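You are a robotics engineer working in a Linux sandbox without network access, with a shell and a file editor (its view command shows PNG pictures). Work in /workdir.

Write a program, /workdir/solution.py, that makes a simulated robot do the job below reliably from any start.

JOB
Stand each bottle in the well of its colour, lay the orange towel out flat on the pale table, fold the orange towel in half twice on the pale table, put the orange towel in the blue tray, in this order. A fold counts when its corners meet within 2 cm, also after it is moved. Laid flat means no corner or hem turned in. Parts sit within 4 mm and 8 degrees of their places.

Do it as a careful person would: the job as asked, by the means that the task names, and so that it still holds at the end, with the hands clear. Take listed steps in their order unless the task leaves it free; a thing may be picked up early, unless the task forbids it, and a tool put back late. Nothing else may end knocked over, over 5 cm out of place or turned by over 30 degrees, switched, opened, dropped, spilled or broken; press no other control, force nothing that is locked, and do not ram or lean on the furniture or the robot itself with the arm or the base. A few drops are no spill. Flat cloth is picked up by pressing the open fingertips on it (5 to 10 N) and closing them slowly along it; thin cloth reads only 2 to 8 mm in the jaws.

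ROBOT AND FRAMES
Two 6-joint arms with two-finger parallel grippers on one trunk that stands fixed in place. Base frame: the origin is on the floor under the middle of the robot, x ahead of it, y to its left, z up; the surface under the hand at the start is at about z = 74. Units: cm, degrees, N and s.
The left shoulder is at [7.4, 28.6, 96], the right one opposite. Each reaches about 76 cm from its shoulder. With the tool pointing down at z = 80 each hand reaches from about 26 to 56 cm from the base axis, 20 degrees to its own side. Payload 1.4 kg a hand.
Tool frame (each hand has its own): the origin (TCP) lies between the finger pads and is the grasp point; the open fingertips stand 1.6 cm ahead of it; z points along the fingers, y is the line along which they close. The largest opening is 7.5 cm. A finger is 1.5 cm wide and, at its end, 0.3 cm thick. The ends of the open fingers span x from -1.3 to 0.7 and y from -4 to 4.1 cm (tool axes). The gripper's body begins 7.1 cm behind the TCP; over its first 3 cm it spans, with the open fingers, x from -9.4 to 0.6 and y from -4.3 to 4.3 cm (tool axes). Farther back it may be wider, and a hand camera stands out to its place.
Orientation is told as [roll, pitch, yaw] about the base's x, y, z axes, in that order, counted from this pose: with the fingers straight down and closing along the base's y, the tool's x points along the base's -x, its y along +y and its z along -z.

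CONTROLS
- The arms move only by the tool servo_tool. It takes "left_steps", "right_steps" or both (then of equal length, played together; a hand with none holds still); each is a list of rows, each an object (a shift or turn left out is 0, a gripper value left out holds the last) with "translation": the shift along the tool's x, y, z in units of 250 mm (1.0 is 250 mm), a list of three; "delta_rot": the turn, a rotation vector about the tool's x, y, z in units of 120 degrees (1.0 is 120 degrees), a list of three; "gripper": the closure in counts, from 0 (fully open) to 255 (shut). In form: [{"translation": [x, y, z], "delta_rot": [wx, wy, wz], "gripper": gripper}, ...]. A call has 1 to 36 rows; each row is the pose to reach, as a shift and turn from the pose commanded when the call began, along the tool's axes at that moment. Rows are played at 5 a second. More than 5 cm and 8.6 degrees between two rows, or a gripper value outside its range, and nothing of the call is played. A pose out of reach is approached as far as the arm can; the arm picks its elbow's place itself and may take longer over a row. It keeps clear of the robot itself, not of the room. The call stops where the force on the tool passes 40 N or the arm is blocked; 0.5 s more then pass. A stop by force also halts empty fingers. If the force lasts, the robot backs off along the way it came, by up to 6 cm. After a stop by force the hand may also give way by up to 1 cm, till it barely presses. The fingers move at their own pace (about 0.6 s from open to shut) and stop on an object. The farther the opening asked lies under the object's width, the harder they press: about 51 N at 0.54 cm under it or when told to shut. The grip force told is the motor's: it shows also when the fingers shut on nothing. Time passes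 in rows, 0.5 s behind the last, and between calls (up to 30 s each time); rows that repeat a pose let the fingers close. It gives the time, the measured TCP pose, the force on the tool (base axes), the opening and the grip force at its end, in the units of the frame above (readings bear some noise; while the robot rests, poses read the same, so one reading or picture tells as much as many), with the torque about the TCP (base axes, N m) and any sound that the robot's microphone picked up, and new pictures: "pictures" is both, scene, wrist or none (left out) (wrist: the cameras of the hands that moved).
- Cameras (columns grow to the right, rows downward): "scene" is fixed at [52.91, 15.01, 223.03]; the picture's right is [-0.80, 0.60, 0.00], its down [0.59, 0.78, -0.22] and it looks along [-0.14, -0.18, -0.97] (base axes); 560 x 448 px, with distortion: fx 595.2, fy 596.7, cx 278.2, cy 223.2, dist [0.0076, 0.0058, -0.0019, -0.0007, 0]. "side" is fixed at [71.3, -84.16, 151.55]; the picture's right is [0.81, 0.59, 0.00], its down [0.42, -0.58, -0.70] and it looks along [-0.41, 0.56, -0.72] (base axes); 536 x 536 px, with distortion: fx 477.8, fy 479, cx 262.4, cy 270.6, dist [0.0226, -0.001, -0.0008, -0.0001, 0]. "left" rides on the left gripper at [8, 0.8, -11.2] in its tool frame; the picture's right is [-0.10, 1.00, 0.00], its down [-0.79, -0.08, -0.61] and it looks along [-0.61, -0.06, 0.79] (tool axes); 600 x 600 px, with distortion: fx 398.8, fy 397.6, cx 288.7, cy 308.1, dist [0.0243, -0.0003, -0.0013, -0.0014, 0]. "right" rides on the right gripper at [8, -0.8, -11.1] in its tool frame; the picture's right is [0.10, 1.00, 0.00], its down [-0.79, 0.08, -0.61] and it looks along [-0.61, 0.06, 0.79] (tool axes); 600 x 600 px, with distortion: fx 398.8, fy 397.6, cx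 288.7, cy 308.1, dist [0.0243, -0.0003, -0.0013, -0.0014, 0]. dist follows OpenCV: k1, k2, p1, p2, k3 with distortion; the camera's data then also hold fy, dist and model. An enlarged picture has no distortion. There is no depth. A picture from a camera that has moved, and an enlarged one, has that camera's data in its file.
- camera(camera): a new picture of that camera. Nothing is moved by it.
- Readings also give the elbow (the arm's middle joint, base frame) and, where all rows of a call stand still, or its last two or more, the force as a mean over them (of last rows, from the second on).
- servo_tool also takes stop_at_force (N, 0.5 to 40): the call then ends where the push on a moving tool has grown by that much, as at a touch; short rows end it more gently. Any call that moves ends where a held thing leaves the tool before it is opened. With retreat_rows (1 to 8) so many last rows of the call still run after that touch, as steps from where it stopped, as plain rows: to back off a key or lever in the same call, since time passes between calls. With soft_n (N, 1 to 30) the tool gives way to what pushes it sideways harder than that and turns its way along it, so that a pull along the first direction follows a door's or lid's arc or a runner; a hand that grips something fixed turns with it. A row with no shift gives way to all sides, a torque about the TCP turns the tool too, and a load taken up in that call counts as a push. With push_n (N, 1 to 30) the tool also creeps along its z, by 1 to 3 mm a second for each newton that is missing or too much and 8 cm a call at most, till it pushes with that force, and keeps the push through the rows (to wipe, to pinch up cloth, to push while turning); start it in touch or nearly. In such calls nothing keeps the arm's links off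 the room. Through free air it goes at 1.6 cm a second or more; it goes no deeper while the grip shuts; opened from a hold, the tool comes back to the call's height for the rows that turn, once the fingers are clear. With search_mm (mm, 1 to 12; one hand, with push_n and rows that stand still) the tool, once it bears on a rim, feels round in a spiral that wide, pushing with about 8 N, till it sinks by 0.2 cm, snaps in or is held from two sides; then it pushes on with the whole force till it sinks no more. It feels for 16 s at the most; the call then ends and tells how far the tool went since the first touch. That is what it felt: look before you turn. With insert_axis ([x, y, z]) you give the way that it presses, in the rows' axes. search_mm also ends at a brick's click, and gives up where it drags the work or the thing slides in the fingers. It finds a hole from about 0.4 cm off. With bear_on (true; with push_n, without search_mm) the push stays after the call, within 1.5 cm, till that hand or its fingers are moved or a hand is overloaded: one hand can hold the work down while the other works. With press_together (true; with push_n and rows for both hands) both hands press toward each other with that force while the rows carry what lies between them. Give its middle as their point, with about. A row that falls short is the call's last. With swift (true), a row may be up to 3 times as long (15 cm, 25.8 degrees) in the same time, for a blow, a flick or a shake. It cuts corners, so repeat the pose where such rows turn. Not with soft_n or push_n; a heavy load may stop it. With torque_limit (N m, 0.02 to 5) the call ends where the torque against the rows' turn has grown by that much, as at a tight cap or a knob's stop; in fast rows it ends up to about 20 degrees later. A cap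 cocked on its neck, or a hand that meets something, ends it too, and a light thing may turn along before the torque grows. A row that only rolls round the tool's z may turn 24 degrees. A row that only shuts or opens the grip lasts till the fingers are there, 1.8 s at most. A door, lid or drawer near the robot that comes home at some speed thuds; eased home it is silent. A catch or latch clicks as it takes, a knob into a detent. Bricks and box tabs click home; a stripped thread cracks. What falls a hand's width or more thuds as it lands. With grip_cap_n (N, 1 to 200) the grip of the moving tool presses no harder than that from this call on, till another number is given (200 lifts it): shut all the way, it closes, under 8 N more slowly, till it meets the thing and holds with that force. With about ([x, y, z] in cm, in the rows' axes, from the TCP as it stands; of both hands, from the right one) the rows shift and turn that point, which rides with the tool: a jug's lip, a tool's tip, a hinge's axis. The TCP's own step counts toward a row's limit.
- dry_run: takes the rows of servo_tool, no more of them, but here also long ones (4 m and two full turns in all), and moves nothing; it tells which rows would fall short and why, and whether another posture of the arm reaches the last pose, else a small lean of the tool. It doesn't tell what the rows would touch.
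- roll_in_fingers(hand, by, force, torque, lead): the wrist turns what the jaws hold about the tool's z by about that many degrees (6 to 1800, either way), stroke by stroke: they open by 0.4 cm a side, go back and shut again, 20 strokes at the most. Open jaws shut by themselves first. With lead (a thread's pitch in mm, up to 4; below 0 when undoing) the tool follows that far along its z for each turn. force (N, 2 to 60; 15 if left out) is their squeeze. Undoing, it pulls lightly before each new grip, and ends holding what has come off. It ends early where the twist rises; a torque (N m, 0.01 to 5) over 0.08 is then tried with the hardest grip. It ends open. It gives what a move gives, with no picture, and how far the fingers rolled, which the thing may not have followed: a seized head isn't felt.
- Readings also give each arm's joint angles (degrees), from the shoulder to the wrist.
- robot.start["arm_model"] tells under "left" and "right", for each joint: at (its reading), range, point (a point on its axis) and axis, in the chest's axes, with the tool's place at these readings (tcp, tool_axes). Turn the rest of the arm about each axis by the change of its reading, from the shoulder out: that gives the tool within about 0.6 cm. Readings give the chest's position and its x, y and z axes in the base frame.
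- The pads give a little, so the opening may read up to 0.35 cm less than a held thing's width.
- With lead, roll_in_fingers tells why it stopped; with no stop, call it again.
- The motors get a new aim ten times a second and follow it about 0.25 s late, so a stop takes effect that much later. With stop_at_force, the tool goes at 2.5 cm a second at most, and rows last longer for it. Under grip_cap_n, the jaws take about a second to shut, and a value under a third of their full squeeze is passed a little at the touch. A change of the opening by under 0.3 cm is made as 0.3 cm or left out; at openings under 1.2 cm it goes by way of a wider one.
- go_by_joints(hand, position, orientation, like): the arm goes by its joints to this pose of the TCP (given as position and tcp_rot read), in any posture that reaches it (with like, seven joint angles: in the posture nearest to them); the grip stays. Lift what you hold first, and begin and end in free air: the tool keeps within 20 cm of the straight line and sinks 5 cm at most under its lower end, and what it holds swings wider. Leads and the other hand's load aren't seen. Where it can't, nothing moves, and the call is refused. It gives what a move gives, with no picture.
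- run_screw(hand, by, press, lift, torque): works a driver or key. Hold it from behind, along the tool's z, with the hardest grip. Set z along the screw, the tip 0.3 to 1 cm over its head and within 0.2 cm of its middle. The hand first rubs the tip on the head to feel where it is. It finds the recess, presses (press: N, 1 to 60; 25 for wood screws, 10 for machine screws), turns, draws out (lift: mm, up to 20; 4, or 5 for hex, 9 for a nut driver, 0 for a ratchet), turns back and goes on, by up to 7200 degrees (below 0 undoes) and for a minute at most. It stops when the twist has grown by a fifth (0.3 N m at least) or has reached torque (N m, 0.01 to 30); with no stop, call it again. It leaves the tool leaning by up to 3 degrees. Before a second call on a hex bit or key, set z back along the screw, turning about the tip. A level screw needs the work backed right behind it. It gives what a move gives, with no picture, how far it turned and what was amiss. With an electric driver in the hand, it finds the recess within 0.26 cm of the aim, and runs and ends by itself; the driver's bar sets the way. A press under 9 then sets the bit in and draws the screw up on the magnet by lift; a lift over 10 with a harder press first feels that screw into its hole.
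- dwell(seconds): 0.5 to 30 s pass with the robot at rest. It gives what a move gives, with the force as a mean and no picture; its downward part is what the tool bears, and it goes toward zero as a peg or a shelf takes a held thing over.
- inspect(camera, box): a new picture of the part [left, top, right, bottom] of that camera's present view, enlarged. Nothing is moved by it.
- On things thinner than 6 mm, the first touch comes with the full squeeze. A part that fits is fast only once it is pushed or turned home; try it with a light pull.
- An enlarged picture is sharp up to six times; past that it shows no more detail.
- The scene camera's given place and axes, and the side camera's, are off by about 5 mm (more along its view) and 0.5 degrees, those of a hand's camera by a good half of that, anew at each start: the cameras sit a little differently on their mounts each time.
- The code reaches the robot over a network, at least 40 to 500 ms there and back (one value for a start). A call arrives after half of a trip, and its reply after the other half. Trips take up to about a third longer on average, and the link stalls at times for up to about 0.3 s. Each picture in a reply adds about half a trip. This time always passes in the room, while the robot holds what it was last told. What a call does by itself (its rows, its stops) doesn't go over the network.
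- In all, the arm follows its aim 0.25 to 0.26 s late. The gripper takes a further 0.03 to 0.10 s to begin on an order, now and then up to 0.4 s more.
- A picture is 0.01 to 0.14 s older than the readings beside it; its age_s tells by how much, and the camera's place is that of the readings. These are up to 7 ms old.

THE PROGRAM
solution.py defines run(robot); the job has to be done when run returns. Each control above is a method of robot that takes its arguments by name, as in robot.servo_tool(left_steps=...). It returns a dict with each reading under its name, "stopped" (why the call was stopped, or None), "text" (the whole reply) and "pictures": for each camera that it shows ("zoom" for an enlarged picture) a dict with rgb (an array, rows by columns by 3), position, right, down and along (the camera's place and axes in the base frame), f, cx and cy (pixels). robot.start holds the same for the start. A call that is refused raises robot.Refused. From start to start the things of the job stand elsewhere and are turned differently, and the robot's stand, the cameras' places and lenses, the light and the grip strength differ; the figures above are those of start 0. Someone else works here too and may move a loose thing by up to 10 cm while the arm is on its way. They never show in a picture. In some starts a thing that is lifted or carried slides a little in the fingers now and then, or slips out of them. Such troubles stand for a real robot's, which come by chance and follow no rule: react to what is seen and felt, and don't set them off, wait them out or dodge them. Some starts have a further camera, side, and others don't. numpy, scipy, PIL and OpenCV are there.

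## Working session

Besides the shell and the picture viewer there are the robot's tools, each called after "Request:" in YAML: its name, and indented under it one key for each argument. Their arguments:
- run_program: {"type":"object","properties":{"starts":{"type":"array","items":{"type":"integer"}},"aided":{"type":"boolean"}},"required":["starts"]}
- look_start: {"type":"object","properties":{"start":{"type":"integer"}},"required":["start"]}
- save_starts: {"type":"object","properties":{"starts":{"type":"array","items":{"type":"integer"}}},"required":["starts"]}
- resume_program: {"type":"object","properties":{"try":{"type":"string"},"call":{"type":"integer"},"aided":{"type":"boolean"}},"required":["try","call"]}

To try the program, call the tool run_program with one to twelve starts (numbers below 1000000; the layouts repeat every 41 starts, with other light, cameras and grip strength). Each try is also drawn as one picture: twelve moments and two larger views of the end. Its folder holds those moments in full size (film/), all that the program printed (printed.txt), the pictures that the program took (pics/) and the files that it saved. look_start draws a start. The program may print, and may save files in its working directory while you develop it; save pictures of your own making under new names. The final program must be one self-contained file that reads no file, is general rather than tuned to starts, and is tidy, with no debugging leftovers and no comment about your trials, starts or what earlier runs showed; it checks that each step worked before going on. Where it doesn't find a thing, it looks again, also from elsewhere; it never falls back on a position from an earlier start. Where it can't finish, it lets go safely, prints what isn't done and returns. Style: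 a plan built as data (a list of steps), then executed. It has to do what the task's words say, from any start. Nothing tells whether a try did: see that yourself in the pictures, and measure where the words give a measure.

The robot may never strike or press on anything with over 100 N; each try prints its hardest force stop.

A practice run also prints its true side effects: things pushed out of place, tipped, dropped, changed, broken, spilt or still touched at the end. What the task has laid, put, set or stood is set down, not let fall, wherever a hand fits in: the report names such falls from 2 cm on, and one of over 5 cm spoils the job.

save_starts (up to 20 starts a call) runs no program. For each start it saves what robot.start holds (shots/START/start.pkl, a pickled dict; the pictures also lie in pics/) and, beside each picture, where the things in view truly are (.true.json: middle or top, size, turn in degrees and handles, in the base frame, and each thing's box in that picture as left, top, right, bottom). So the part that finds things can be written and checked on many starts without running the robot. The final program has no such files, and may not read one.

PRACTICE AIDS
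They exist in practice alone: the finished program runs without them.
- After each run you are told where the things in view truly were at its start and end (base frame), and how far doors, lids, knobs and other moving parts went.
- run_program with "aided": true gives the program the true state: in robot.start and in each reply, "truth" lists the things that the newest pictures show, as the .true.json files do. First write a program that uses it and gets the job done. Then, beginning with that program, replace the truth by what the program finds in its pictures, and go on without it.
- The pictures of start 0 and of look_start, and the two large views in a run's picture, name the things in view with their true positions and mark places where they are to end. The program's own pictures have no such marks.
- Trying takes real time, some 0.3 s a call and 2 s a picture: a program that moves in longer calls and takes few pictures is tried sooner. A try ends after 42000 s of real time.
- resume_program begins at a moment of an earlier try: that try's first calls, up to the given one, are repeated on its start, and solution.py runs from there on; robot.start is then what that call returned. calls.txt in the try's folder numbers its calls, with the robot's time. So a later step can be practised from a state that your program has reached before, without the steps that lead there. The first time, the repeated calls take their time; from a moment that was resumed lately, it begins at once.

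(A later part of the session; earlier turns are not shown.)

```bash
cd /workdir && cat > dev/w2.py <<'EOF'
import sys,time,os; sys.path.insert(0,'/workdir/dev');os.chdir('/tmp')
from b1 import *
def sheet(pose,l,w):
    r=placed(pose,rectangle(l,w));P=np.vstack([np.linspace(a,b,int(norm(a-b)*4),endpoint=False) for a,b in zip(r,np.roll(r,-1,0))]);return Outline(P,np.ones(len(P),bool))
for s in map(int,sys.argv[1:]):
    room=true_room(s);room.bottles={c:room.over_well(c,-WELL_DEPTH) for c in COLOURS};F=Fake(s);rig=Rig(F)
    room.tray=frame(room.tray.p,(bearing(room.tray.R[:,0])+90)%180-90)
    by=0 if spare_room(room)>3.6 else next((by for by in (3, 4.5, 6, 7.5, 9) if spare_room(room, by) > 4.3), 10)
    room.tray=shifted(room.tray,-by*room.tray.R[:,1]);gap,lane=plan_lane(room.obstacles())
    print(s,'lane',lane.p[:2],bearing(lane.R[:,0]).round(),'holder',room.holder.pose.p[:2],'tray',room.tray.p[:2])
    for ahead,aside,tw in ((18.5,-0.5,5),(18.5,-0.5,0),(18.5,-2.5,0),(18.5,1.5,0),(21.5,-0.5,0)):
        room.towel=sheet(Pose(placed(lane,[ahead,aside,0]),lane.R@turn('z',tw)),29.8,22.2)
        pinches,then=edge_pinches(SECOND_FOLD,fit_sheet(room.towel).corners);ob=room.obstacles()
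        cost,poses=plan_pinches(rig,pinches,ob,1.5,then,play=5)
        print('  ',ahead,aside,tw,'cost %.1f'%cost,end=' ')
        for h,p in poses.items():
            names=list(room.bottles)+['wall','holder','board','tray']
            cl={n:min(clearance(h,q,[b],o) for q,o in ((p,6.7),(closed_to(pinches[h],p,1),1.))) for n,b in zip(names,ob)};n=min(cl,key=cl.get)
            print(h[0],'yaw %.0f lean %.0f'%(yaw_of(p.R),np.degrees(np.arcsin(p.R[1,2]))),n,'%.1f'%cl[n],'plate %.1f'%clearance(h,p,[PLATE_BERTH],6.7),'slack %.0f'%rig.arms[h].slack(p),'later %.1f'%awkwardness(rig,h,stacked([joined(then[h],p)]),ob)[0],end=' | ')
        print()
EOF
python3 dev/w2.py 2 0 13 14 23 27 29 1
```

```text
2 lane [ 23.8 -13. ] -4.0 holder [46.1 17.3] tray [ 39.4 -49.1]
   18.5 -0.5 5 cost 17.3 l yaw -91 lean -24 red 5.4 plate 3.9 slack 66 later inf | r yaw -87 lean 18 tray 0.6 plate 4.5 slack 25 later 0.0 | 
   18.5 -0.5 0 cost 21.4 l yaw -96 lean -24 red 5.9 plate 4.4 slack 64 later inf | r yaw -92 lean 18 tray 0.9 plate 3.6 slack 20 later 0.0 | 
   18.5 -2.5 0 cost 14.7 l yaw -96 lean -24 red 5.8 plate 4.3 slack 69 later inf | r yaw -92 lean 18 tray 0.7 plate 3.5 slack 21 later 0.0 | 
   18.5 1.5 0 cost 11.1 l yaw -95 lean -12 red 6.1 plate 4.6 slack 64 later inf | r yaw -93 lean 23 tray 0.8 plate 3.7 slack 20 later 0.0 | 
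   21.5 -0.5 0 cost 21.8 l yaw -96 lean -24 green 5.1 plate 7.4 slack 70 later inf | r yaw -92 lean 18 tray 0.8 plate 5.2 slack 27 later 0.0 | 
0 lane [ 23.8 -11. ] 4.0 holder [39.1 22.4] tray [ 32.7 -45.9]
   18.5 -0.5 5 cost 16.2 l yaw -83 lean -23 red 4.5 plate 3.0 slack 58 later inf | r yaw -79 lean 19 tray 1.6 plate 5.2 slack 31 later 0.0 | 
   18.5 -0.5 0 cost 5.5 l yaw -88 lean -41 board 1.9 plate 3.1 slack 39 later 3.4 | r yaw -85 lean 18 tray 2.2 plate 5.1 slack 26 later 0.0 | 
   18.5 -2.5 0 cost 6.2 l yaw -88 lean -41 board 1.9 plate 3.1 slack 43 later 3.5 | r yaw -85 lean 18 tray 1.4 plate 5.2 slack 27 later 0.0 | 
   18.5 1.5 0 cost 5.6 l yaw -87 lean -12 red 5.1 plate 3.6 slack 64 later inf | r yaw -84 lean 30 tray 1.4 plate 3.0 slack 27 later 0.1 | 
   21.5 -0.5 0 cost 5.7 l yaw -88 lean -41 board 1.9 plate 3.1 slack 44 later 3.3 | r yaw -85 lean 18 tray 1.7 plate 5.2 slack 30 later 0.0 | 
13 lane [ 23.8 -12. ] -4.0 holder [43.4 20.4] tray [ 39.  -45.3]
   18.5 -0.5 5 cost 15.4 l yaw -91 lean -24 red 5.4 plate 3.9 slack 63 later inf | r yaw -87 lean 18 tray 0.6 plate 4.5 slack 24 later 0.0 | 
   18.5 -0.5 0 cost 7.7 l yaw -96 lean -42 board 1.9 plate 3.1 slack 46 later inf | r yaw -93 lean 12 tray 1.9 plate 3.4 slack 19 later 0.0 | 
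   18.5 -2.5 0 cost 6.1 l yaw -96 lean -42 board 1.9 plate 3.1 slack 50 later 2.6 | r yaw -93 lean 12 tray 1.5 plate 3.3 slack 19 later 0.0 | 
   18.5 1.5 0 cost 7.0 l yaw -96 lean -42 board 1.9 plate 3.1 slack 43 later inf | r yaw -93 lean 18 tray 1.9 plate 3.6 slack 19 later 0.0 | 
   21.5 -0.5 0 cost 7.6 l yaw -96 lean -42 board 1.9 plate 3.1 slack 52 later inf | r yaw -93 lean 12 tray 1.9 plate 6.1 slack 22 later 0.0 | 
14 lane [ 23. -13.] 0.0 holder [42.6 20.4] tray [ 36.08 -45.98]
   18.5 -0.5 5 cost 15.4 l yaw -87 lean -23 red 4.3 plate 2.8 slack 63 later inf | r yaw -83 lean 19 tray 0.6 plate 4.5 slack 27 later 0.0 | 
   18.5 -0.5 0 cost 15.1 l yaw -92 lean -24 red 4.8 plate 3.3 slack 61 later inf | r yaw -88 lean 18 tray 0.9 plate 3.6 slack 22 later 0.0 | 
   18.5 -2.5 0 cost 11.0 l yaw -92 lean -24 red 4.8 plate 3.3 slack 66 later 4.4 | r yaw -88 lean 18 tray 0.6 plate 3.6 slack 23 later 0.0 | 
   18.5 1.5 0 cost 9.0 l yaw -91 lean -12 red 4.9 plate 3.4 slack 65 later inf | r yaw -89 lean 24 tray 1.1 plate 3.6 slack 21 later 0.0 | 
   21.5 -0.5 0 cost 14.9 l yaw -92 lean -24 green 5.7 plate 6.3 slack 66 later inf | r yaw -88 lean 18 tray 1.1 plate 5.2 slack 29 later 0.0 | 
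23 lane [ 23.8 -19.5] -4.0 holder [44.9 12. ] tray [ 37.5 -57.2]
   18.5 -0.5 5 cost 12.2 l yaw -91 lean -24 red 5.4 plate 3.9 slack 70 later inf | r yaw -87 lean 18 tray 0.9 plate 4.5 slack 31 later 0.0 | 
   18.5 -0.5 0 cost 14.0 l yaw -96 lean -24 red 5.9 plate 4.4 slack 71 later inf | r yaw -92 lean 18 tray 1.3 plate 3.6 slack 26 later 0.0 | 
   18.5 -2.5 0 cost 10.8 l yaw -96 lean -24 red 5.8 plate 4.3 slack 67 later inf | r yaw -92 lean 18 tray 0.6 plate 3.5 slack 28 later 0.0 | 
   18.5 1.5 0 cost 7.4 l yaw -95 lean -12 red 6.1 plate 4.6 slack 55 later 4.3 | r yaw -93 lean 23 tray 1.7 plate 3.7 slack 25 later 0.0 | 
   21.5 -0.5 0 cost 13.9 l yaw -96 lean -24 board 6.5 plate 7.4 slack 67 later inf | r yaw -92 lean 18 tray 1.6 plate 5.2 slack 32 later 0.0 | 
27 lane [24.6 -3.5] -8.0 holder [44.4 26. ] tray [ 35.37 -40.61]
   18.5 -0.5 5 cost 17.8 l yaw -95 lean -24 red 6.4 plate 4.9 slack 48 later inf | r yaw -91 lean 18 tray 0.6 plate 4.4 slack 9 later 0.0 | 
   18.5 -0.5 0 cost 9.0 l yaw 79 lean -31 red 2.7 plate 3.0 slack 6 later inf | r yaw 83 lean 11 red 5.3 plate 3.8 slack 36 later 0.0 | 
   18.5 -2.5 0 cost 7.8 l yaw 79 lean -31 red 2.7 plate 3.0 slack 2 later 1.0 | r yaw 83 lean 11 red 5.0 plate 3.5 slack 32 later 0.0 | 
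   18.5 1.5 0 cost 16.4 l yaw 80 lean -19 green 4.7 plate 5.2 slack 5 later inf | r yaw 84 lean 29 tray 1.6 plate 3.9 slack 26 later 0.0 | 
   21.5 -0.5 0 cost 7.8 l yaw 80 lean -25 holder 2.7 plate 4.1 slack 6 later 3.6 | r yaw 83 lean 23 tray 3.1 plate 6.6 slack 33 later 0.0 | 
29 lane [ 23.8 -14.5] 4.0 holder [39.5 19.3] tray [ 38.08 -46.16]
   18.5 -0.5 5 cost 16.0 l yaw -83 lean -23 red 4.5 plate 3.0 slack 67 later inf | r yaw -79 lean 19 tray 0.7 plate 5.2 slack 33 later 0.0 | 
   18.5 -0.5 0 cost 4.3 l yaw -88 lean -41 red 2.8 plate 3.1 slack 46 later 0.8 | r yaw -85 lean 12 tray 2.4 plate 5.1 slack 26 later 0.0 | 
   18.5 -2.5 0 cost 4.6 l yaw -88 lean -41 red 2.8 plate 3.1 slack 50 later 0.7 | r yaw -85 lean 12 tray 1.6 plate 5.2 slack 27 later 0.0 | 
   18.5 1.5 0 cost 4.1 l yaw -88 lean -41 red 2.8 plate 3.1 slack 41 later 1.3 | r yaw -85 lean 18 tray 2.7 plate 5.0 slack 26 later 0.0 | 
   21.5 -0.5 0 cost 5.0 l yaw -88 lean -41 green 1.1 plate 3.1 slack 50 later 0.8 | r yaw -85 lean 12 tray 2.4 plate 6.1 slack 33 later 0.0 | 
1 lane [ 23.  -14.5] 0.0 holder [42.2 18.8] tray [ 41.8 -51.8]
   18.5 -0.5 5 cost 2.6 l yaw -86 lean -11 red 4.3 plate 2.8 slack 59 later 0.7 | r yaw -83 lean 30 red 2.7 plate 3.0 slack 32 later 0.0 | 
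   18.5 -0.5 0 cost 2.9 l yaw -90 lean -6 red 5.0 plate 3.5 slack 52 later 0.0 | r yaw -88 lean 36 red 1.6 plate 1.9 slack 29 later 0.1 | 
   18.5 -2.5 0 cost 2.3 l yaw -91 lean -12 red 4.9 plate 3.4 slack 58 later 0.0 | r yaw -88 lean 30 tray 2.5 plate 3.0 slack 28 later 0.3 | 
   18.5 1.5 0 cost 3.6 l yaw -90 lean -6 red 5.0 plate 3.5 slack 55 later 0.9 | r yaw -88 lean 36 red 1.6 plate 1.9 slack 26 later 0.0 | 
   21.5 -0.5 0 cost 2.7 l yaw -90 lean -6 red 7.6 plate 6.5 slack 50 later 0.0 | r yaw -88 lean 36 red 1.6 plate 1.9 slack 35 later 0.1 | 
```

```bash
cd /workdir && python3 - <<'EOF'
import sys; sys.path.insert(0,'/workdir/dev')
from ed import *
sub('p8_towel','''[51.5 - near.p[0] - depth, 0, 2]''','''[TOWEL_WIDTH - 2 * depth, 0, 2]''')
EOF
python3 dev/build.py all; grep -h -A1 "STEP fold the towel in half again 1" runs/071*/log.txt | grep -v "^--" | head -3; for d in runs/071*; do grep -B12 "STEP fold the towel in half again 1" $d/log.txt | grep TOWEL | tail -1 | cut -c1-150; grep -A30 "STEP fold the towel in half again 1" $d/log.txt | grep "take corners" | head -1 | sed 's/np.float64//g; s/array//g'; done
cat > dev/w3.py <<'EOF'
import sys,time,os; sys.path.insert(0,'/workdir/dev');os.chdir('/tmp')
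from b1 import *
def sheet(pose,l,w):
    r=placed(pose,rectangle(l,w));P=np.vstack([np.linspace(a,b,int(norm(a-b)*4),endpoint=False) for a,b in zip(r,np.roll(r,-1,0))]);return Outline(P,np.ones(len(P),bool))
O=[(a,s,t) for a in (15.5,16.5,17.5) for s in (0,1.5,3) for t in (0,5)];print('     ',*['%4.1f'%o[0] for o in O]);print('     ',*['%4.1f'%o[1] for o in O]);print('     ',*['%4d'%o[2] for o in O])
for s in map(int,sys.argv[1:]):
    room=true_room(s);room.bottles={c:room.over_well(c,-WELL_DEPTH) for c in COLOURS};F=Fake(s);rig=Rig(F)
    room.tray=frame(room.tray.p,(bearing(room.tray.R[:,0])+90)%180-90)
    by=0 if spare_room(room)>3.6 else next((by for by in (3, 4.5, 6, 7.5, 9) if spare_room(room, by) > 4.3), 10)
    room.tray=shifted(room.tray,-by*room.tray.R[:,1]);gap,lane=plan_lane(room.obstacles());out=[]
    for ahead,aside,tw in O:
        room.towel=sheet(Pose(placed(lane,[ahead,aside,0]),lane.R@turn('z',tw)),29.8,22.2)
        pinches,then=edge_pinches(SECOND_FOLD,fit_sheet(room.towel).corners)
        out.append(plan_pinches(rig,pinches,room.obstacles(),1.5,then,play=5)[0])
    print('%5d'%s,*['%4.1f'%c for c in out],flush=True)
EOF
export OMP_NUM_THREADS=1; (python3 dev/w3.py $(seq 0 14) > /tmp/a.txt & python3 dev/w3.py $(seq 15 29) > /tmp/b.txt; wait); cat /tmp/a.txt; tail -n +4 /tmp/b.txt
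```

```text
2621 lines
[291 558s] STEP fold the towel in half again 1
[291 558s] take corners 2.14 {'left': (np.float64(-88.0), array([ 0.12, -0.2 , -0.97])), 'right': (np.float64(-86.0), array([ 0.07,  0.5 , -0.86]))}
[289 546s] STEP fold the towel in half again 1
[291 558s] TOWEL area 671.23 at [ 41.06 -14.71] 2.31 sides [22.14 29.26 22.1  29.08] ragged 0.77 flaws [2.6, 0.4, 0.2, 0.2]
[291 558s] take corners 2.14 {'left': ((-88.0), ([ 0.12, -0.2 , -0.97])), 'right': ((-86.0), ([ 0.07,  0.5 , -0.86]))}
[289 546s] TOWEL area 669.8 at [41.26 -9.81] 2.92 sides [22.15 29.34 22.39 29.63] ragged 0.65 flaws [0.7, 0.1, 0.4, 0.2]
[289 546s] take corners 2.05 {'left': ((-87.0), ([ 0.12, -0.2 , -0.97])), 'right': ((-85.0), ([ 0.07,  0.5 , -0.86]))}
[242 439s] TOWEL area 678.33 at [ 41.05 -14.9 ] 3.67 sides [21.7  29.28 22.84 29.33] ragged 0.97 flaws [3.6, 0.2, 0.2, 1.0]
[242 439s] take corners 2.46 {'left': ((-86.0), ([ 0.13, -0.2 , -0.97])), 'right': ((-84.0), ([ 0.05,  0.59, -0.8 ]))}
[310 535s] TOWEL area 678.83 at [ 41.19 -12.79] 1.42 sides [22.2  29.53 22.16 29.36] ragged 0.92 flaws [5.1, 0.1, 0.0, 0.4]
[310 535s] take corners 2.02 {'left': ((-89.0), ([ 0.12, -0.2 , -0.97])), 'right': ((-87.0), ([ 0.08,  0.5 , -0.86]))}
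[309 623s] TOWEL area 659.5 at [ 37.81 -14.39] 20.94 sides [20.59 28.99 22.87 29.16] ragged 1.23 flaws [4.3, 0.3, 0.1, 0.4]
[309 623s] take corners inf {'left': ((108.0), ([ 0.29, -0.52, -0.8 ])), 'right': ((-68.0), ([ 0.1 ,  0.04, -0.99]))}
[352 607s] TOWEL area 685.18 at [42.18 -8.06] -2.24 sides [21.33 30.17 22.63 29.8 ] ragged 1.28 flaws [1.7, 0.1, 0.1, 0.5]
[352 607s] take corners 4.1 {'left': ((-93.0), ([ 0.11, -0.11, -0.99])), 'right': ((-91.0), ([ 0.12,  0.58, -0.8 ]))}
[347 692s] TOWEL area 666.52 at [40.99 -4.77] 5.82 sides [22.27 29.35 22.35 29.6 ] ragged 0.62 flaws [0.2, 0.5, 0.4, 0.0]
[347 692s] take corners 1.96 {'left': ((-85.0), ([ 0.13, -0.2 , -0.97])), 'right': ((-82.0), ([ 0.05,  0.51, -0.86]))}
      15.5 15.5 15.5 15.5 15.5 15.5 16.5 16.5 16.5 16.5 16.5 16.5 17.5 17.5 17.5 17.5 17.5 17.5
       0.0  0.0  1.5  1.5  3.0  3.0  0.0  0.0  1.5  1.5  3.0  3.0  0.0  0.0  1.5  1.5  3.0  3.0
         0    5    0    5    0    5    0    5    0    5    0    5    0    5    0    5    0    5
    0  9.8 13.5  9.8  inf 10.4  inf  8.0  9.5  7.0  8.2  7.7  7.0  5.0  8.8  5.4  7.6  5.1  6.0
    1  7.4  inf  7.5  inf  7.9  inf  3.8  3.9  4.1  4.8  5.0  5.1  2.8  3.0  3.4  3.6  4.2  4.2
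    2 11.5 16.3 11.3 10.5  7.6  7.6 21.5 16.3 10.6 10.2  6.9  9.1 21.4 18.2 10.9 22.4  6.7 10.8
    3  5.2  4.2  4.7  3.5  4.0  3.2  2.9  2.5  2.8  2.0  2.3  2.0  2.3  2.3  2.1  2.0  2.0  2.0
    4  6.9  inf  7.2  inf  7.3  inf  3.3  3.9  3.7  3.8  3.8  4.2  2.4  2.7  2.7  2.9  3.4  3.3
    5 10.2  inf  7.4  inf  7.4  inf  6.9  7.4  4.8  4.8  4.1  3.8  6.8  7.1  4.1  4.1  3.8  3.1
    6  5.8  6.6  5.2  4.8  5.7  3.5  4.8  6.4  4.0  6.0  4.2  3.1  7.8  7.3  4.7  7.1  4.8  4.3
    7  6.9  inf  6.9  inf  6.9  inf  3.2  3.7  3.2  3.7  3.2  3.7  2.0  2.3  2.0  2.3  2.0  2.3
    8  7.0  inf  7.5  inf  8.4  inf  8.0  8.4  6.7  6.1  7.6  6.7  8.0  7.7  7.0  6.0  7.7  6.6
    9  7.8  inf  8.0  inf  9.0  inf  3.9  4.8  4.2  5.5  5.3  6.5  2.4  3.3  3.0  4.1  4.0  5.7
   10  6.9  inf  7.1  inf  7.2  inf  3.3  3.7  3.6  3.7  3.7  3.9  2.5  2.3  2.6  2.7  3.2  3.1
   11  7.0  inf  7.5  inf  7.8  inf  3.6  3.8  3.8  4.6  4.7  5.1  2.6  2.5  2.9  3.5  4.1  4.0
   12 14.7 16.7 11.1 17.3  7.1  8.2 16.9 16.4  9.9 10.6  6.3  9.6 16.3 17.2  9.6 12.1  5.8 10.6
   13 17.5 16.8 10.9 18.2  7.8 10.3 15.3 16.1  9.3 18.2  6.2 10.3  7.5 16.3  6.4 21.6  5.7 10.9
   14 19.2  inf 12.7  inf  9.2  inf 16.3 15.8  9.7 17.2  6.7 10.0 15.7 15.9  9.0 17.1  5.7  9.3
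   15  6.9  inf  6.9  inf  6.9  inf  3.2  3.9  3.2  3.7  3.2  3.7  2.0  2.4  2.0  2.3  2.0  2.3
   16  7.1  inf  7.2  inf  7.6  inf  3.6  3.8  3.6  4.5  4.5  4.6  2.5  2.6  2.8  3.0  4.0  3.5
   17  6.9  inf  7.2  inf  8.3  inf  3.2  3.8  3.5  4.4  4.4  4.7  2.0  2.3  2.3  2.4  3.2  2.8
   18  7.2  inf  6.9  inf  6.9  inf  3.4  4.8  3.2  4.1  3.2  3.7  2.4  3.2  2.0  2.6  2.0  2.3
   19  8.7  inf  8.3  inf  8.8  inf  4.9  5.0  4.5  4.6  4.9  3.9  3.5  3.5  3.2  3.2  3.7  2.6
   20 11.5  inf 13.9  inf 11.5  inf  6.0 19.4  6.8 24.1  6.7 12.8  4.0  8.1  3.9 17.7  4.2 10.5
   21  7.4  inf  6.9  inf  6.9  inf  3.6  4.2  3.2  3.7  3.2  3.7  2.3  2.7  2.1  2.3  2.0  2.3
   22  7.0  inf  6.9  inf  6.9  inf  3.6  4.8  3.2  4.2  3.2  3.7  2.5  3.2  2.1  2.7  2.0  2.3
   23  9.0 10.7  6.4  7.3  4.8  4.1  7.4 11.1  4.8  7.1  3.6  4.2  8.5 12.9  7.5  8.0  4.4  4.7
   24  9.4  inf  8.4  inf  7.1  inf  9.1  7.0  5.9  6.7  3.4  4.9 10.1  7.7  6.0  6.8  2.9  4.5
   25  9.4  inf  8.1  inf  8.6  inf  6.2 10.2  4.6  7.9  5.0  6.4  4.8  9.0  3.4  6.6  3.7  4.9
   26 11.8  inf 11.3  inf  9.8  inf  5.9 17.9  5.5 11.8  6.0  9.8  3.8  7.5  3.1  6.5  3.1  7.0
   27 12.8 19.6 19.7 24.2 33.5 31.5 11.1 19.9 17.6 26.7 32.5 16.3 10.1 20.3 17.3 26.5 32.3 16.2
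   28  7.3  inf  6.9  inf  7.2  inf  3.7  4.9  3.2  3.7  3.5  4.0  2.6  3.7  2.1  2.3  2.5  3.0
   29 10.5  inf  9.3  inf  7.9  inf  5.8 18.6  6.7 11.8  5.8  9.9  3.9 16.5  4.1 21.5  4.8 10.1
```

```bash
cd /workdir && python3 - <<'EOF'
import sys; sys.path.insert(0,'/workdir/dev')
from ed import *
fn('p8_towel','plan_slide','''
def plan_slide(rig, obstacles, frames, twist, spots):
    """The cost and the hands' ways for sliding the towel through frames by two spots on it."""
    yaw, lean, later = combinations(range(-180, 180, 15), *[range(-30, 31, 15)] * 2)[..., None]
    R = attitude(yaw + SHARES * twist, lean + SHARES * (later - lean))
    ways = {hand: tip_pose(frames.p + frames.R @ at_height(spot, 2 * LAYER), R)
            for hand, spot in zip(HANDS, spots)}
    return best_pair(ways, {
        hand: (np.hypot(lean, later)[:, 0] / 30) ** 2
        + awkwardness(rig, hand, way, obstacles, 6.0).max(1)
        + awkwardness(rig, hand, aloft(chosen(way, np.s_[:, 0])), obstacles, 6.0)
        for hand, way in ways.items()})
''')
sub('p8_towel','''def slide_towel(rig, room, now, twists, places, holds):
    """Press open fingers on the towel and slide it, with the first of these choices that will do."""
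''','''def slide_towel(rig, room, now, facings, places, holds, inward=0.0):
    """Press open fingers on the towel and slide it, with the first of these choices that will do.

    It turns in the middle of the lane, and then goes inward by a share of the way to the robot's middle.
    """
''')
sub('p8_towel','''    for twist, ahead, spots in itertools.product(twists, places, holds):
        goal = Pose(placed(lane, [ahead, 0, 0]), lane.R @ turn("z", twist))
        cost, ways = plan_slide(rig, obstacles, now, goal, spots)
''','''    for facing, ahead, spots in itertools.product(facings, places, holds):
        twist = wrapped(bearing(lane.R[:, 0]) + facing - bearing(now.R[:, 0]))
        path = (np.outer(np.minimum(2 * SHARES, 1), placed(lane, [ahead, 0, 0]) - now.p)
                + np.outer(SHARES ** 3, [0, min(-inward * lane.p[1], 3), 0]))
        frames = Pose(now.p + path, turn("z", SHARES * twist) @ now.R)
        cost, ways = plan_slide(rig, obstacles, frames, twist, spots)
''')
sub('p8_towel','''(-92, -80), (18.5, 15.5),
                [((-7.5, aside), (7.5, -aside)) for aside in (10.5, 7.5)])''','''(-95, -83), (17.8, 15.5),
                [((-7.5, aside), (7.5, -aside)) for aside in (10.5, 7.5)], 0.22)''')
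sub('p8_towel','''TUNE = dict(''','''SHARES = np.linspace(0, 1, 7)
TUNE = dict(''')
sub('p8_towel','''< 7 * room.tries''','''< 12 * room.tries''')
EOF
sed -i 's/def sl(rig,room,now,t,p,h):/def sl(rig,room,now,t,p,h,*a):/; s/_sl(rig,room,now,t,p,h);/_sl(rig,room,now,t,p,h,*a);/; s/R=lane.R@turn(.z.,5)/R=lane.R@turn("z",1);Y=min(-0.22*lane.p[1],3)-0.5/; s/\[18.5,-0.5,0\]/[17.8,Y,0]/; s/\[25.7,0,0\]/[25,Y,0]/' dev/w1.py
sed -i "s/    if a\[0\]=='in reach'.*/&\n    if a[0]=='slide' and a[3]>12: out.append(('slide',round(float(a[3]),1)))/" dev/w1.py
python3 dev/build.py all && time ONLY=fold1,turn,fold2,put dev/w.sh
```

```text
2624 lines
0 0 gap 4.0 [ 23.8 -11. ] 4.0 [(2, 5.1)] 128s sim 6s cpu
2 0 gap 4.5 [ 23.8 -13. ] -4.0 [(2, 8.2)] 120s sim 6s cpu
3 0 gap 4.1 [ 23.8 -16.5] -4.0 [('slide', inf)] 126s sim 5s cpu
6 4.5 gap 4.8 [23.8 -6.5] -4.0 [(2, 8.0)] 120s sim 5s cpu
8 10 gap 3.9 [ 23.8 -18.5] 4.0 [('slide', inf), (2, 7.5)] 120s sim 6s cpu
12 6 gap 4.5 [ 23.8 -12.5] -4.0 [(2, 7.6)] 120s sim 5s cpu
13 0 gap 4.7 [ 23.8 -12. ] -4.0 [(2, 7.2)] 129s sim 6s cpu
14 6 gap 4.7 [ 23. -13.] 0.0 [(2, 7.7)] 121s sim 6s cpu
23 0 gap 5.5 [ 23.8 -19.5] -4.0 [('slide', inf), ('slide', inf), ('slide', inf), ('slide', inf), ('slide', inf), ('slide', inf), ('slide', inf), ('slide', inf), ('slide', inf), ('slide', inf), ('turn'
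24 4.5 gap 4.7 [ 23. -19.] 0.0 [('slide', inf)] 126s sim 5s cpu
27 4.5 gap 4.4 [24.6 -3.5] -8.0 [(2, 11.9)] 136s sim 6s cpu
real	1m26.181s
user	2m36.922s
sys	0m7.133s
```

```bash
cd /workdir && cat > dev/w4.py <<'EOF'
import sys,time,os; sys.path.insert(0,'/workdir/dev');os.chdir('/tmp')
from b1 import *
_bp=sol.best_pair
def bp(p,c):
    r=_bp(p,c);print('   ',{h:(round(float(v.min()),1),int(np.isfinite(v).sum())) for h,v in c.items()},round(float(r[0]),1),[(yaw_of(w.R)[[0,-1]].round().tolist()) for w in r[1].values()]);return (np.inf,r[1])
sol.best_pair=bp
for s in map(int,sys.argv[1:]):
    room=true_room(s);room.bottles={c:room.over_well(c,-WELL_DEPTH) for c in COLOURS};F=Fake(s);rig=Rig(F)
    room.tray=frame(room.tray.p,(bearing(room.tray.R[:,0])+90)%180-90)
    by=0 if spare_room(room)>3.6 else next((by for by in (3, 4.5, 6, 7.5, 9) if spare_room(room, by) > 4.3), 10)
    room.tray=shifted(room.tray,-by*room.tray.R[:,1]);gap,lane=plan_lane(room.obstacles());print(s,lane.p)
    for holds in [((-7.5,10.5),(7.5,-10.5)),((-7.5,7.5),(7.5,-7.5)),((-8,6),(7.5,-11.5)),((-8,4),(7.5,-11.5))]:
        print(holds)
        try: slide_towel(rig,room,Pose(placed(lane,[21,0,0]),lane.R),(-95,),(17.8,15.5),[holds],0.22)
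        except Trouble: pass
EOF
python3 dev/w4.py 23 8 3
```

```text
23 [ 23.8 -19.5  74. ]
((-7.5, 10.5), (7.5, -10.5))
    {'left': (inf, 0), 'right': (0.0, 100)} inf [[-180.0, 85.0], [105.0, 10.0]]
    {'left': (inf, 0), 'right': (0.2, 93)} inf [[-180.0, 85.0], [105.0, 10.0]]
((-7.5, 7.5), (7.5, -7.5))
    {'left': (inf, 0), 'right': (0.0, 124)} inf [[-180.0, 85.0], [105.0, 10.0]]
    {'left': (inf, 0), 'right': (0.0, 106)} inf [[-180.0, 85.0], [105.0, 10.0]]
((-8, 6), (7.5, -11.5))
    {'left': (inf, 0), 'right': (0.1, 93)} inf [[-180.0, 85.0], [105.0, 10.0]]
    {'left': (inf, 0), 'right': (0.2, 88)} inf [[-180.0, 85.0], [105.0, 10.0]]
((-8, 4), (7.5, -11.5))
    {'left': (inf, 0), 'right': (0.1, 93)} inf [[-180.0, 85.0], [105.0, 10.0]]
    {'left': (inf, 0), 'right': (0.2, 88)} inf [[-180.0, 85.0], [105.0, 10.0]]
8 [ 23.8 -18.5  74. ]
((-7.5, 10.5), (7.5, -10.5))
    {'left': (inf, 0), 'right': (0.2, 88)} inf [[-180.0, 85.0], [105.0, 10.0]]
    {'left': (inf, 0), 'right': (0.2, 77)} inf [[-180.0, 85.0], [60.0, -35.0]]
((-7.5, 7.5), (7.5, -7.5))
    {'left': (4.2, 1), 'right': (0.2, 117)} 4.5 [[60.0, -35.0], [60.0, -35.0]]
    {'left': (4.0, 2), 'right': (0.2, 105)} 4.2 [[60.0, -35.0], [60.0, -35.0]]
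((-8, 6), (7.5, -11.5))
    {'left': (1.5, 2), 'right': (0.2, 83)} 1.7 [[60.0, -35.0], [105.0, 10.0]]
    {'left': (0.9, 6), 'right': (0.2, 77)} 1.2 [[60.0, -35.0], [30.0, -65.0]]
((-8, 4), (7.5, -11.5))
    {'left': (2.9, 1), 'right': (0.2, 83)} 3.4 [[-60.0, -155.0], [30.0, -65.0]]
    {'left': (1.4, 4), 'right': (0.2, 77)} 1.9 [[-60.0, -155.0], [30.0, -65.0]]
3 [ 23.8 -16.5  74. ]
((-7.5, 10.5), (7.5, -10.5))
    {'left': (2.2, 2), 'right': (0.0, 97)} 2.2 [[60.0, -35.0], [105.0, 10.0]]
    {'left': (1.2, 6), 'right': (0.2, 90)} 1.5 [[60.0, -35.0], [45.0, -50.0]]
((-7.5, 7.5), (7.5, -7.5))
    {'left': (2.0, 2), 'right': (0.0, 111)} 2.3 [[15.0, -80.0], [60.0, -35.0]]
    {'left': (1.3, 4), 'right': (0.0, 93)} 1.5 [[60.0, -35.0], [60.0, -35.0]]
((-8, 6), (7.5, -11.5))
    {'left': (1.9, 3), 'right': (0.1, 90)} 2.0 [[60.0, -35.0], [105.0, 10.0]]
    {'left': (1.7, 5), 'right': (0.2, 87)} 2.1 [[60.0, -35.0], [45.0, -50.0]]
((-8, 4), (7.5, -11.5))
    {'left': (2.0, 2), 'right': (0.1, 90)} 2.1 [[-15.0, -110.0], [90.0, -5.0]]
    {'left': (1.2, 8), 'right': (0.2, 87)} 1.6 [[0.0, -95.0], [45.0, -50.0]]
```

```bash
cd /workdir && python3 - <<'EOF'
import sys; sys.path.insert(0,'/workdir/dev')
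from ed import *
sub('p8_towel','''(-95, -83), (17.8, 15.5),
                [((-7.5, aside), (7.5, -aside)) for aside in (10.5, 7.5)], 0.22)''','''(-95, -83, -40), (17.8, 15.5),
                [((-7.5, 10.5), (7.5, -10.5)), ((-8, 6), (7.5, -11.5))], 0.22)''')
sub('p8_towel','''*[range(-30, 31, 15)] * 2)[..., None]
    R = attitude(yaw + SHARES''','''*[range(-36, 37, 12)] * 2)[..., None]
    R = attitude(yaw + SHARES''')
EOF
python3 dev/build.py all; sed -i 's/,((-7.5,7.5),(7.5,-7.5)),((-8,6),(7.5,-11.5)),((-8,4),(7.5,-11.5))\]/,((-8,6),(7.5,-11.5))]/; s/try: slide_towel(rig,room,Pose(placed(lane,\[21,0,0\]),lane.R),(-95,),(17.8,15.5)/try: slide_towel(rig,room,Pose(placed(lane,[21,0,0]),lane.R),(-95,-40),(17.8,15.5)/' dev/w4.py; python3 dev/w4.py 23 8 24
```

```text
2624 lines
23 [ 23.8 -19.5  74. ]
((-7.5, 10.5), (7.5, -10.5))
    {'left': (inf, 0), 'right': (0.0, 188)} inf [[-180.0, 85.0], [105.0, 10.0]]
    {'left': (5.9, 1), 'right': (0.2, 166)} 6.1 [[60.0, -35.0], [30.0, -65.0]]
    {'left': (1.4, 22), 'right': (0.0, 331)} 1.4 [[-30.0, -70.0], [105.0, 65.0]]
    {'left': (0.7, 45), 'right': (0.0, 335)} 0.8 [[-45.0, -85.0], [90.0, 50.0]]
((-8, 6), (7.5, -11.5))
    {'left': (inf, 0), 'right': (0.1, 180)} inf [[-180.0, 85.0], [105.0, 10.0]]
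    {'left': (inf, 0), 'right': (0.2, 165)} inf [[-180.0, 85.0], [105.0, 10.0]]
    {'left': (0.8, 32), 'right': (0.0, 341)} 1.0 [[-30.0, -70.0], [-15.0, -55.0]]
    {'left': (0.6, 50), 'right': (0.0, 354)} 0.8 [[-75.0, -115.0], [0.0, -40.0]]
8 [ 23.8 -18.5  74. ]
((-7.5, 10.5), (7.5, -10.5))
    {'left': (inf, 0), 'right': (0.2, 182)} inf [[-180.0, 85.0], [105.0, 10.0]]
    {'left': (5.6, 1), 'right': (0.2, 163)} 5.8 [[60.0, -35.0], [45.0, -50.0]]
    {'left': (0.2, 43), 'right': (0.2, 280)} 0.4 [[-45.0, -85.0], [45.0, 5.0]]
    {'left': (0.2, 60), 'right': (0.2, 283)} 0.3 [[-45.0, -85.0], [-15.0, -55.0]]
((-8, 6), (7.5, -11.5))
    {'left': (1.7, 4), 'right': (0.2, 171)} 1.8 [[60.0, -35.0], [105.0, 10.0]]
    {'left': (1.4, 9), 'right': (0.2, 158)} 1.6 [[60.0, -35.0], [30.0, -65.0]]
    {'left': (0.6, 62), 'right': (0.2, 284)} 0.8 [[-45.0, -85.0], [30.0, -10.0]]
    {'left': (0.6, 61), 'right': (0.2, 287)} 0.8 [[-15.0, -55.0], [45.0, 5.0]]
24 [ 23. -19.  74.]
((-7.5, 10.5), (7.5, -10.5))
    {'left': (2.9, 2), 'right': (0.0, 186)} 2.9 [[60.0, -35.0], [105.0, 10.0]]
    {'left': (2.1, 4), 'right': (0.2, 171)} 2.3 [[60.0, -35.0], [30.0, -65.0]]
    {'left': (0.2, 83), 'right': (0.0, 323)} 0.4 [[-60.0, -100.0], [-15.0, -55.0]]
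    {'left': (0.2, 110), 'right': (0.0, 331)} 0.4 [[-45.0, -85.0], [-15.0, -55.0]]
((-8, 6), (7.5, -11.5))
    {'left': (4.8, 1), 'right': (0.2, 179)} 4.9 [[60.0, -35.0], [60.0, -35.0]]
    {'left': (1.4, 5), 'right': (0.2, 164)} 1.6 [[60.0, -35.0], [30.0, -65.0]]
    {'left': (0.6, 64), 'right': (0.0, 329)} 0.8 [[-90.0, -130.0], [60.0, 20.0]]
    {'left': (0.6, 80), 'right': (0.0, 340)} 0.6 [[60.0, 20.0], [105.0, 65.0]]
```

```bash
cd /workdir && python3 - <<'EOF'
import sys; sys.path.insert(0,'/workdir/dev')
from ed import *
fn('p8_towel','slide_towel','''
def slide_towel(rig, room, now, facing, places, holds, inward=0.0):
    """Press open fingers on the towel, and slide it to one of these places by one of these holds.

    It turns in the middle of the lane, if need be only part of the way, and then goes inward
    by a share of the way to the robot's middle.
    """
    obstacles, plans = room.obstacles(), []
    lane = plan_lane(obstacles)[1]
    for part, ahead, spots in itertools.product((1, 0.5), places, holds):
        twist = part * wrapped(bearing(lane.R[:, 0]) + facing - bearing(now.R[:, 0]))
        path = (np.outer(np.minimum(2 * SHARES, 1), placed(lane, [ahead, 0, 0]) - now.p)
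                + np.outer(SHARES ** 3, [0, min(-inward * lane.p[1], 3) * (part == 1), 0]))
        frames = Pose(now.p + path, turn("z", SHARES * twist) @ now.R)
        plans.append(plan_slide(rig, obstacles, frames, twist, spots))
        dbg("slide", spots, twist, plans[-1][0], {h: (yaw_of(w.R)[[0, -1]], w.R[[0, -1], 2, 0]) for h, w in plans[-1][1].items()})  #dbg
        if plans[-1][0] < 4:
            break
    cost, ways = min(plans, key=lambda plan: plan[0])
    if np.isinf(cost):
        raise Trouble("the towel cannot be slid from where it lies")
    hover(rig, {hand: chosen(way, 0) for hand, way in ways.items()}, obstacles, 6.0)
    rig.travel({hand: [chosen(way, 0)] for hand, way in ways.items()}, speed=8, loaded=True)
    rig.travel({hand: [chosen(way, k) for k in (0, 0, 0, *range(len(way.p)))]
                for hand, way in ways.items()}, speed=5, push_n=2)
    rig.move({hand: [shifted(arm.aim, 2.5 * UP)] for hand, arm in rig.arms.items()})
''')
sub('p8_towel','(-95, -83, -40), (17.8','-95, (17.8')
sub('p8_towel','edge_between(*edge), [0], [6]','edge_between(*edge), 0, [6]')
sub('p8_towel','sheet.pose, [0], [24.7]','sheet.pose, 0, [24.7]')
fn('p8_towel','is_turned','''
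def is_turned(room):
    return has_size(room, HALF_LENGTH, WHOLE_WIDTH) and abs(bearing(fit_sheet(room.towel).pose.R[:, 0])) < 25
''')
fn('p8_towel','is_halved','''
def is_halved(room):
    return has_size(room, WHOLE_WIDTH, HALF_LENGTH) or has_size(room, HALF_LENGTH, WHOLE_WIDTH)
''')
EOF
python3 dev/build.py all && time ONLY=fold1,turn dev/w.sh
```

```text
2626 lines
8 10 gap 3.9 [ 23.8 -18.5] 4.0 [('slide', inf)] 68s sim 5s cpu
23 0 gap 5.5 [ 23.8 -19.5] -4.0 [('slide', inf), ('slide', inf), ('slide', inf), ('slide', inf)] 63s sim 8s cpu
real	1m5.974s
user	1m58.774s
sys	0m5.287s
```

```bash
cd /workdir && python3 - <<'EOF'
s=open('dev/mkvar.py').read()
s=s.replace("""dbg('VARIANT',TUNE)
""","""dbg('VARIANT',TUNE)
    for n,k in (('FIRST_FOLD','1'),('SECOND_FOLD','2')): globals()[n]=globals()[n]._replace(**{a[:-1]:v for a,v in TUNE.items() if a[-1]==k})
""")
open('dev/mkvar.py','w').write(s)
EOF
python3 dev/mkvar.py '[([1,2,3,11,4,5],dict(pinch1=(4.6,6.7,3.0))),([10,13,9,6,12,7],dict(pinch1=(3.6,5.8,3.0)))]' && python3 dev/build.py all var && tail -12 solution.py | cut -c1-200 && cp -r src src_bak072
```

```text
12
2633 lines
def dbg_lowest(view, mask, ray):
    im = view.rgb.copy(); im[morph(mask, cv2.MORPH_GRADIENT, 1) & mask] = (0, 255, 255)
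    cv2.circle(im, tuple(int(v) for v in view.pixel(view.pose.p + 20 * ray)), 9, (255, 0, 255), 2)
    dbg_img('low', im[::-1, ::-1])
CAP=800

VAR={(26.2, 7.4, 99.5): {'pinch1': (4.6, 6.7, 3.0)}, (29.1, 41.7, 97.2): {'pinch1': (4.6, 6.7, 3.0)}, (27.2, 3.2, 97.4): {'pinch1': (4.6, 6.7, 3.0)}, (28.9, 42.1, 97.3): {'pinch1': (4.6, 6.7, 3.0)}, (
_run3=run
def run(robot):
    TUNE.update(min(VAR.items(),key=lambda kv:norm(np.array(kv[0])-robot.start['left_position']))[1]);dbg('VARIANT',TUNE)
    for n,k in (('FIRST_FOLD','1'),('SECOND_FOLD','2')): globals()[n]=globals()[n]._replace(**{a[:-1]:v for a,v in TUNE.items() if a[-1]==k})
    _run3(robot)
```

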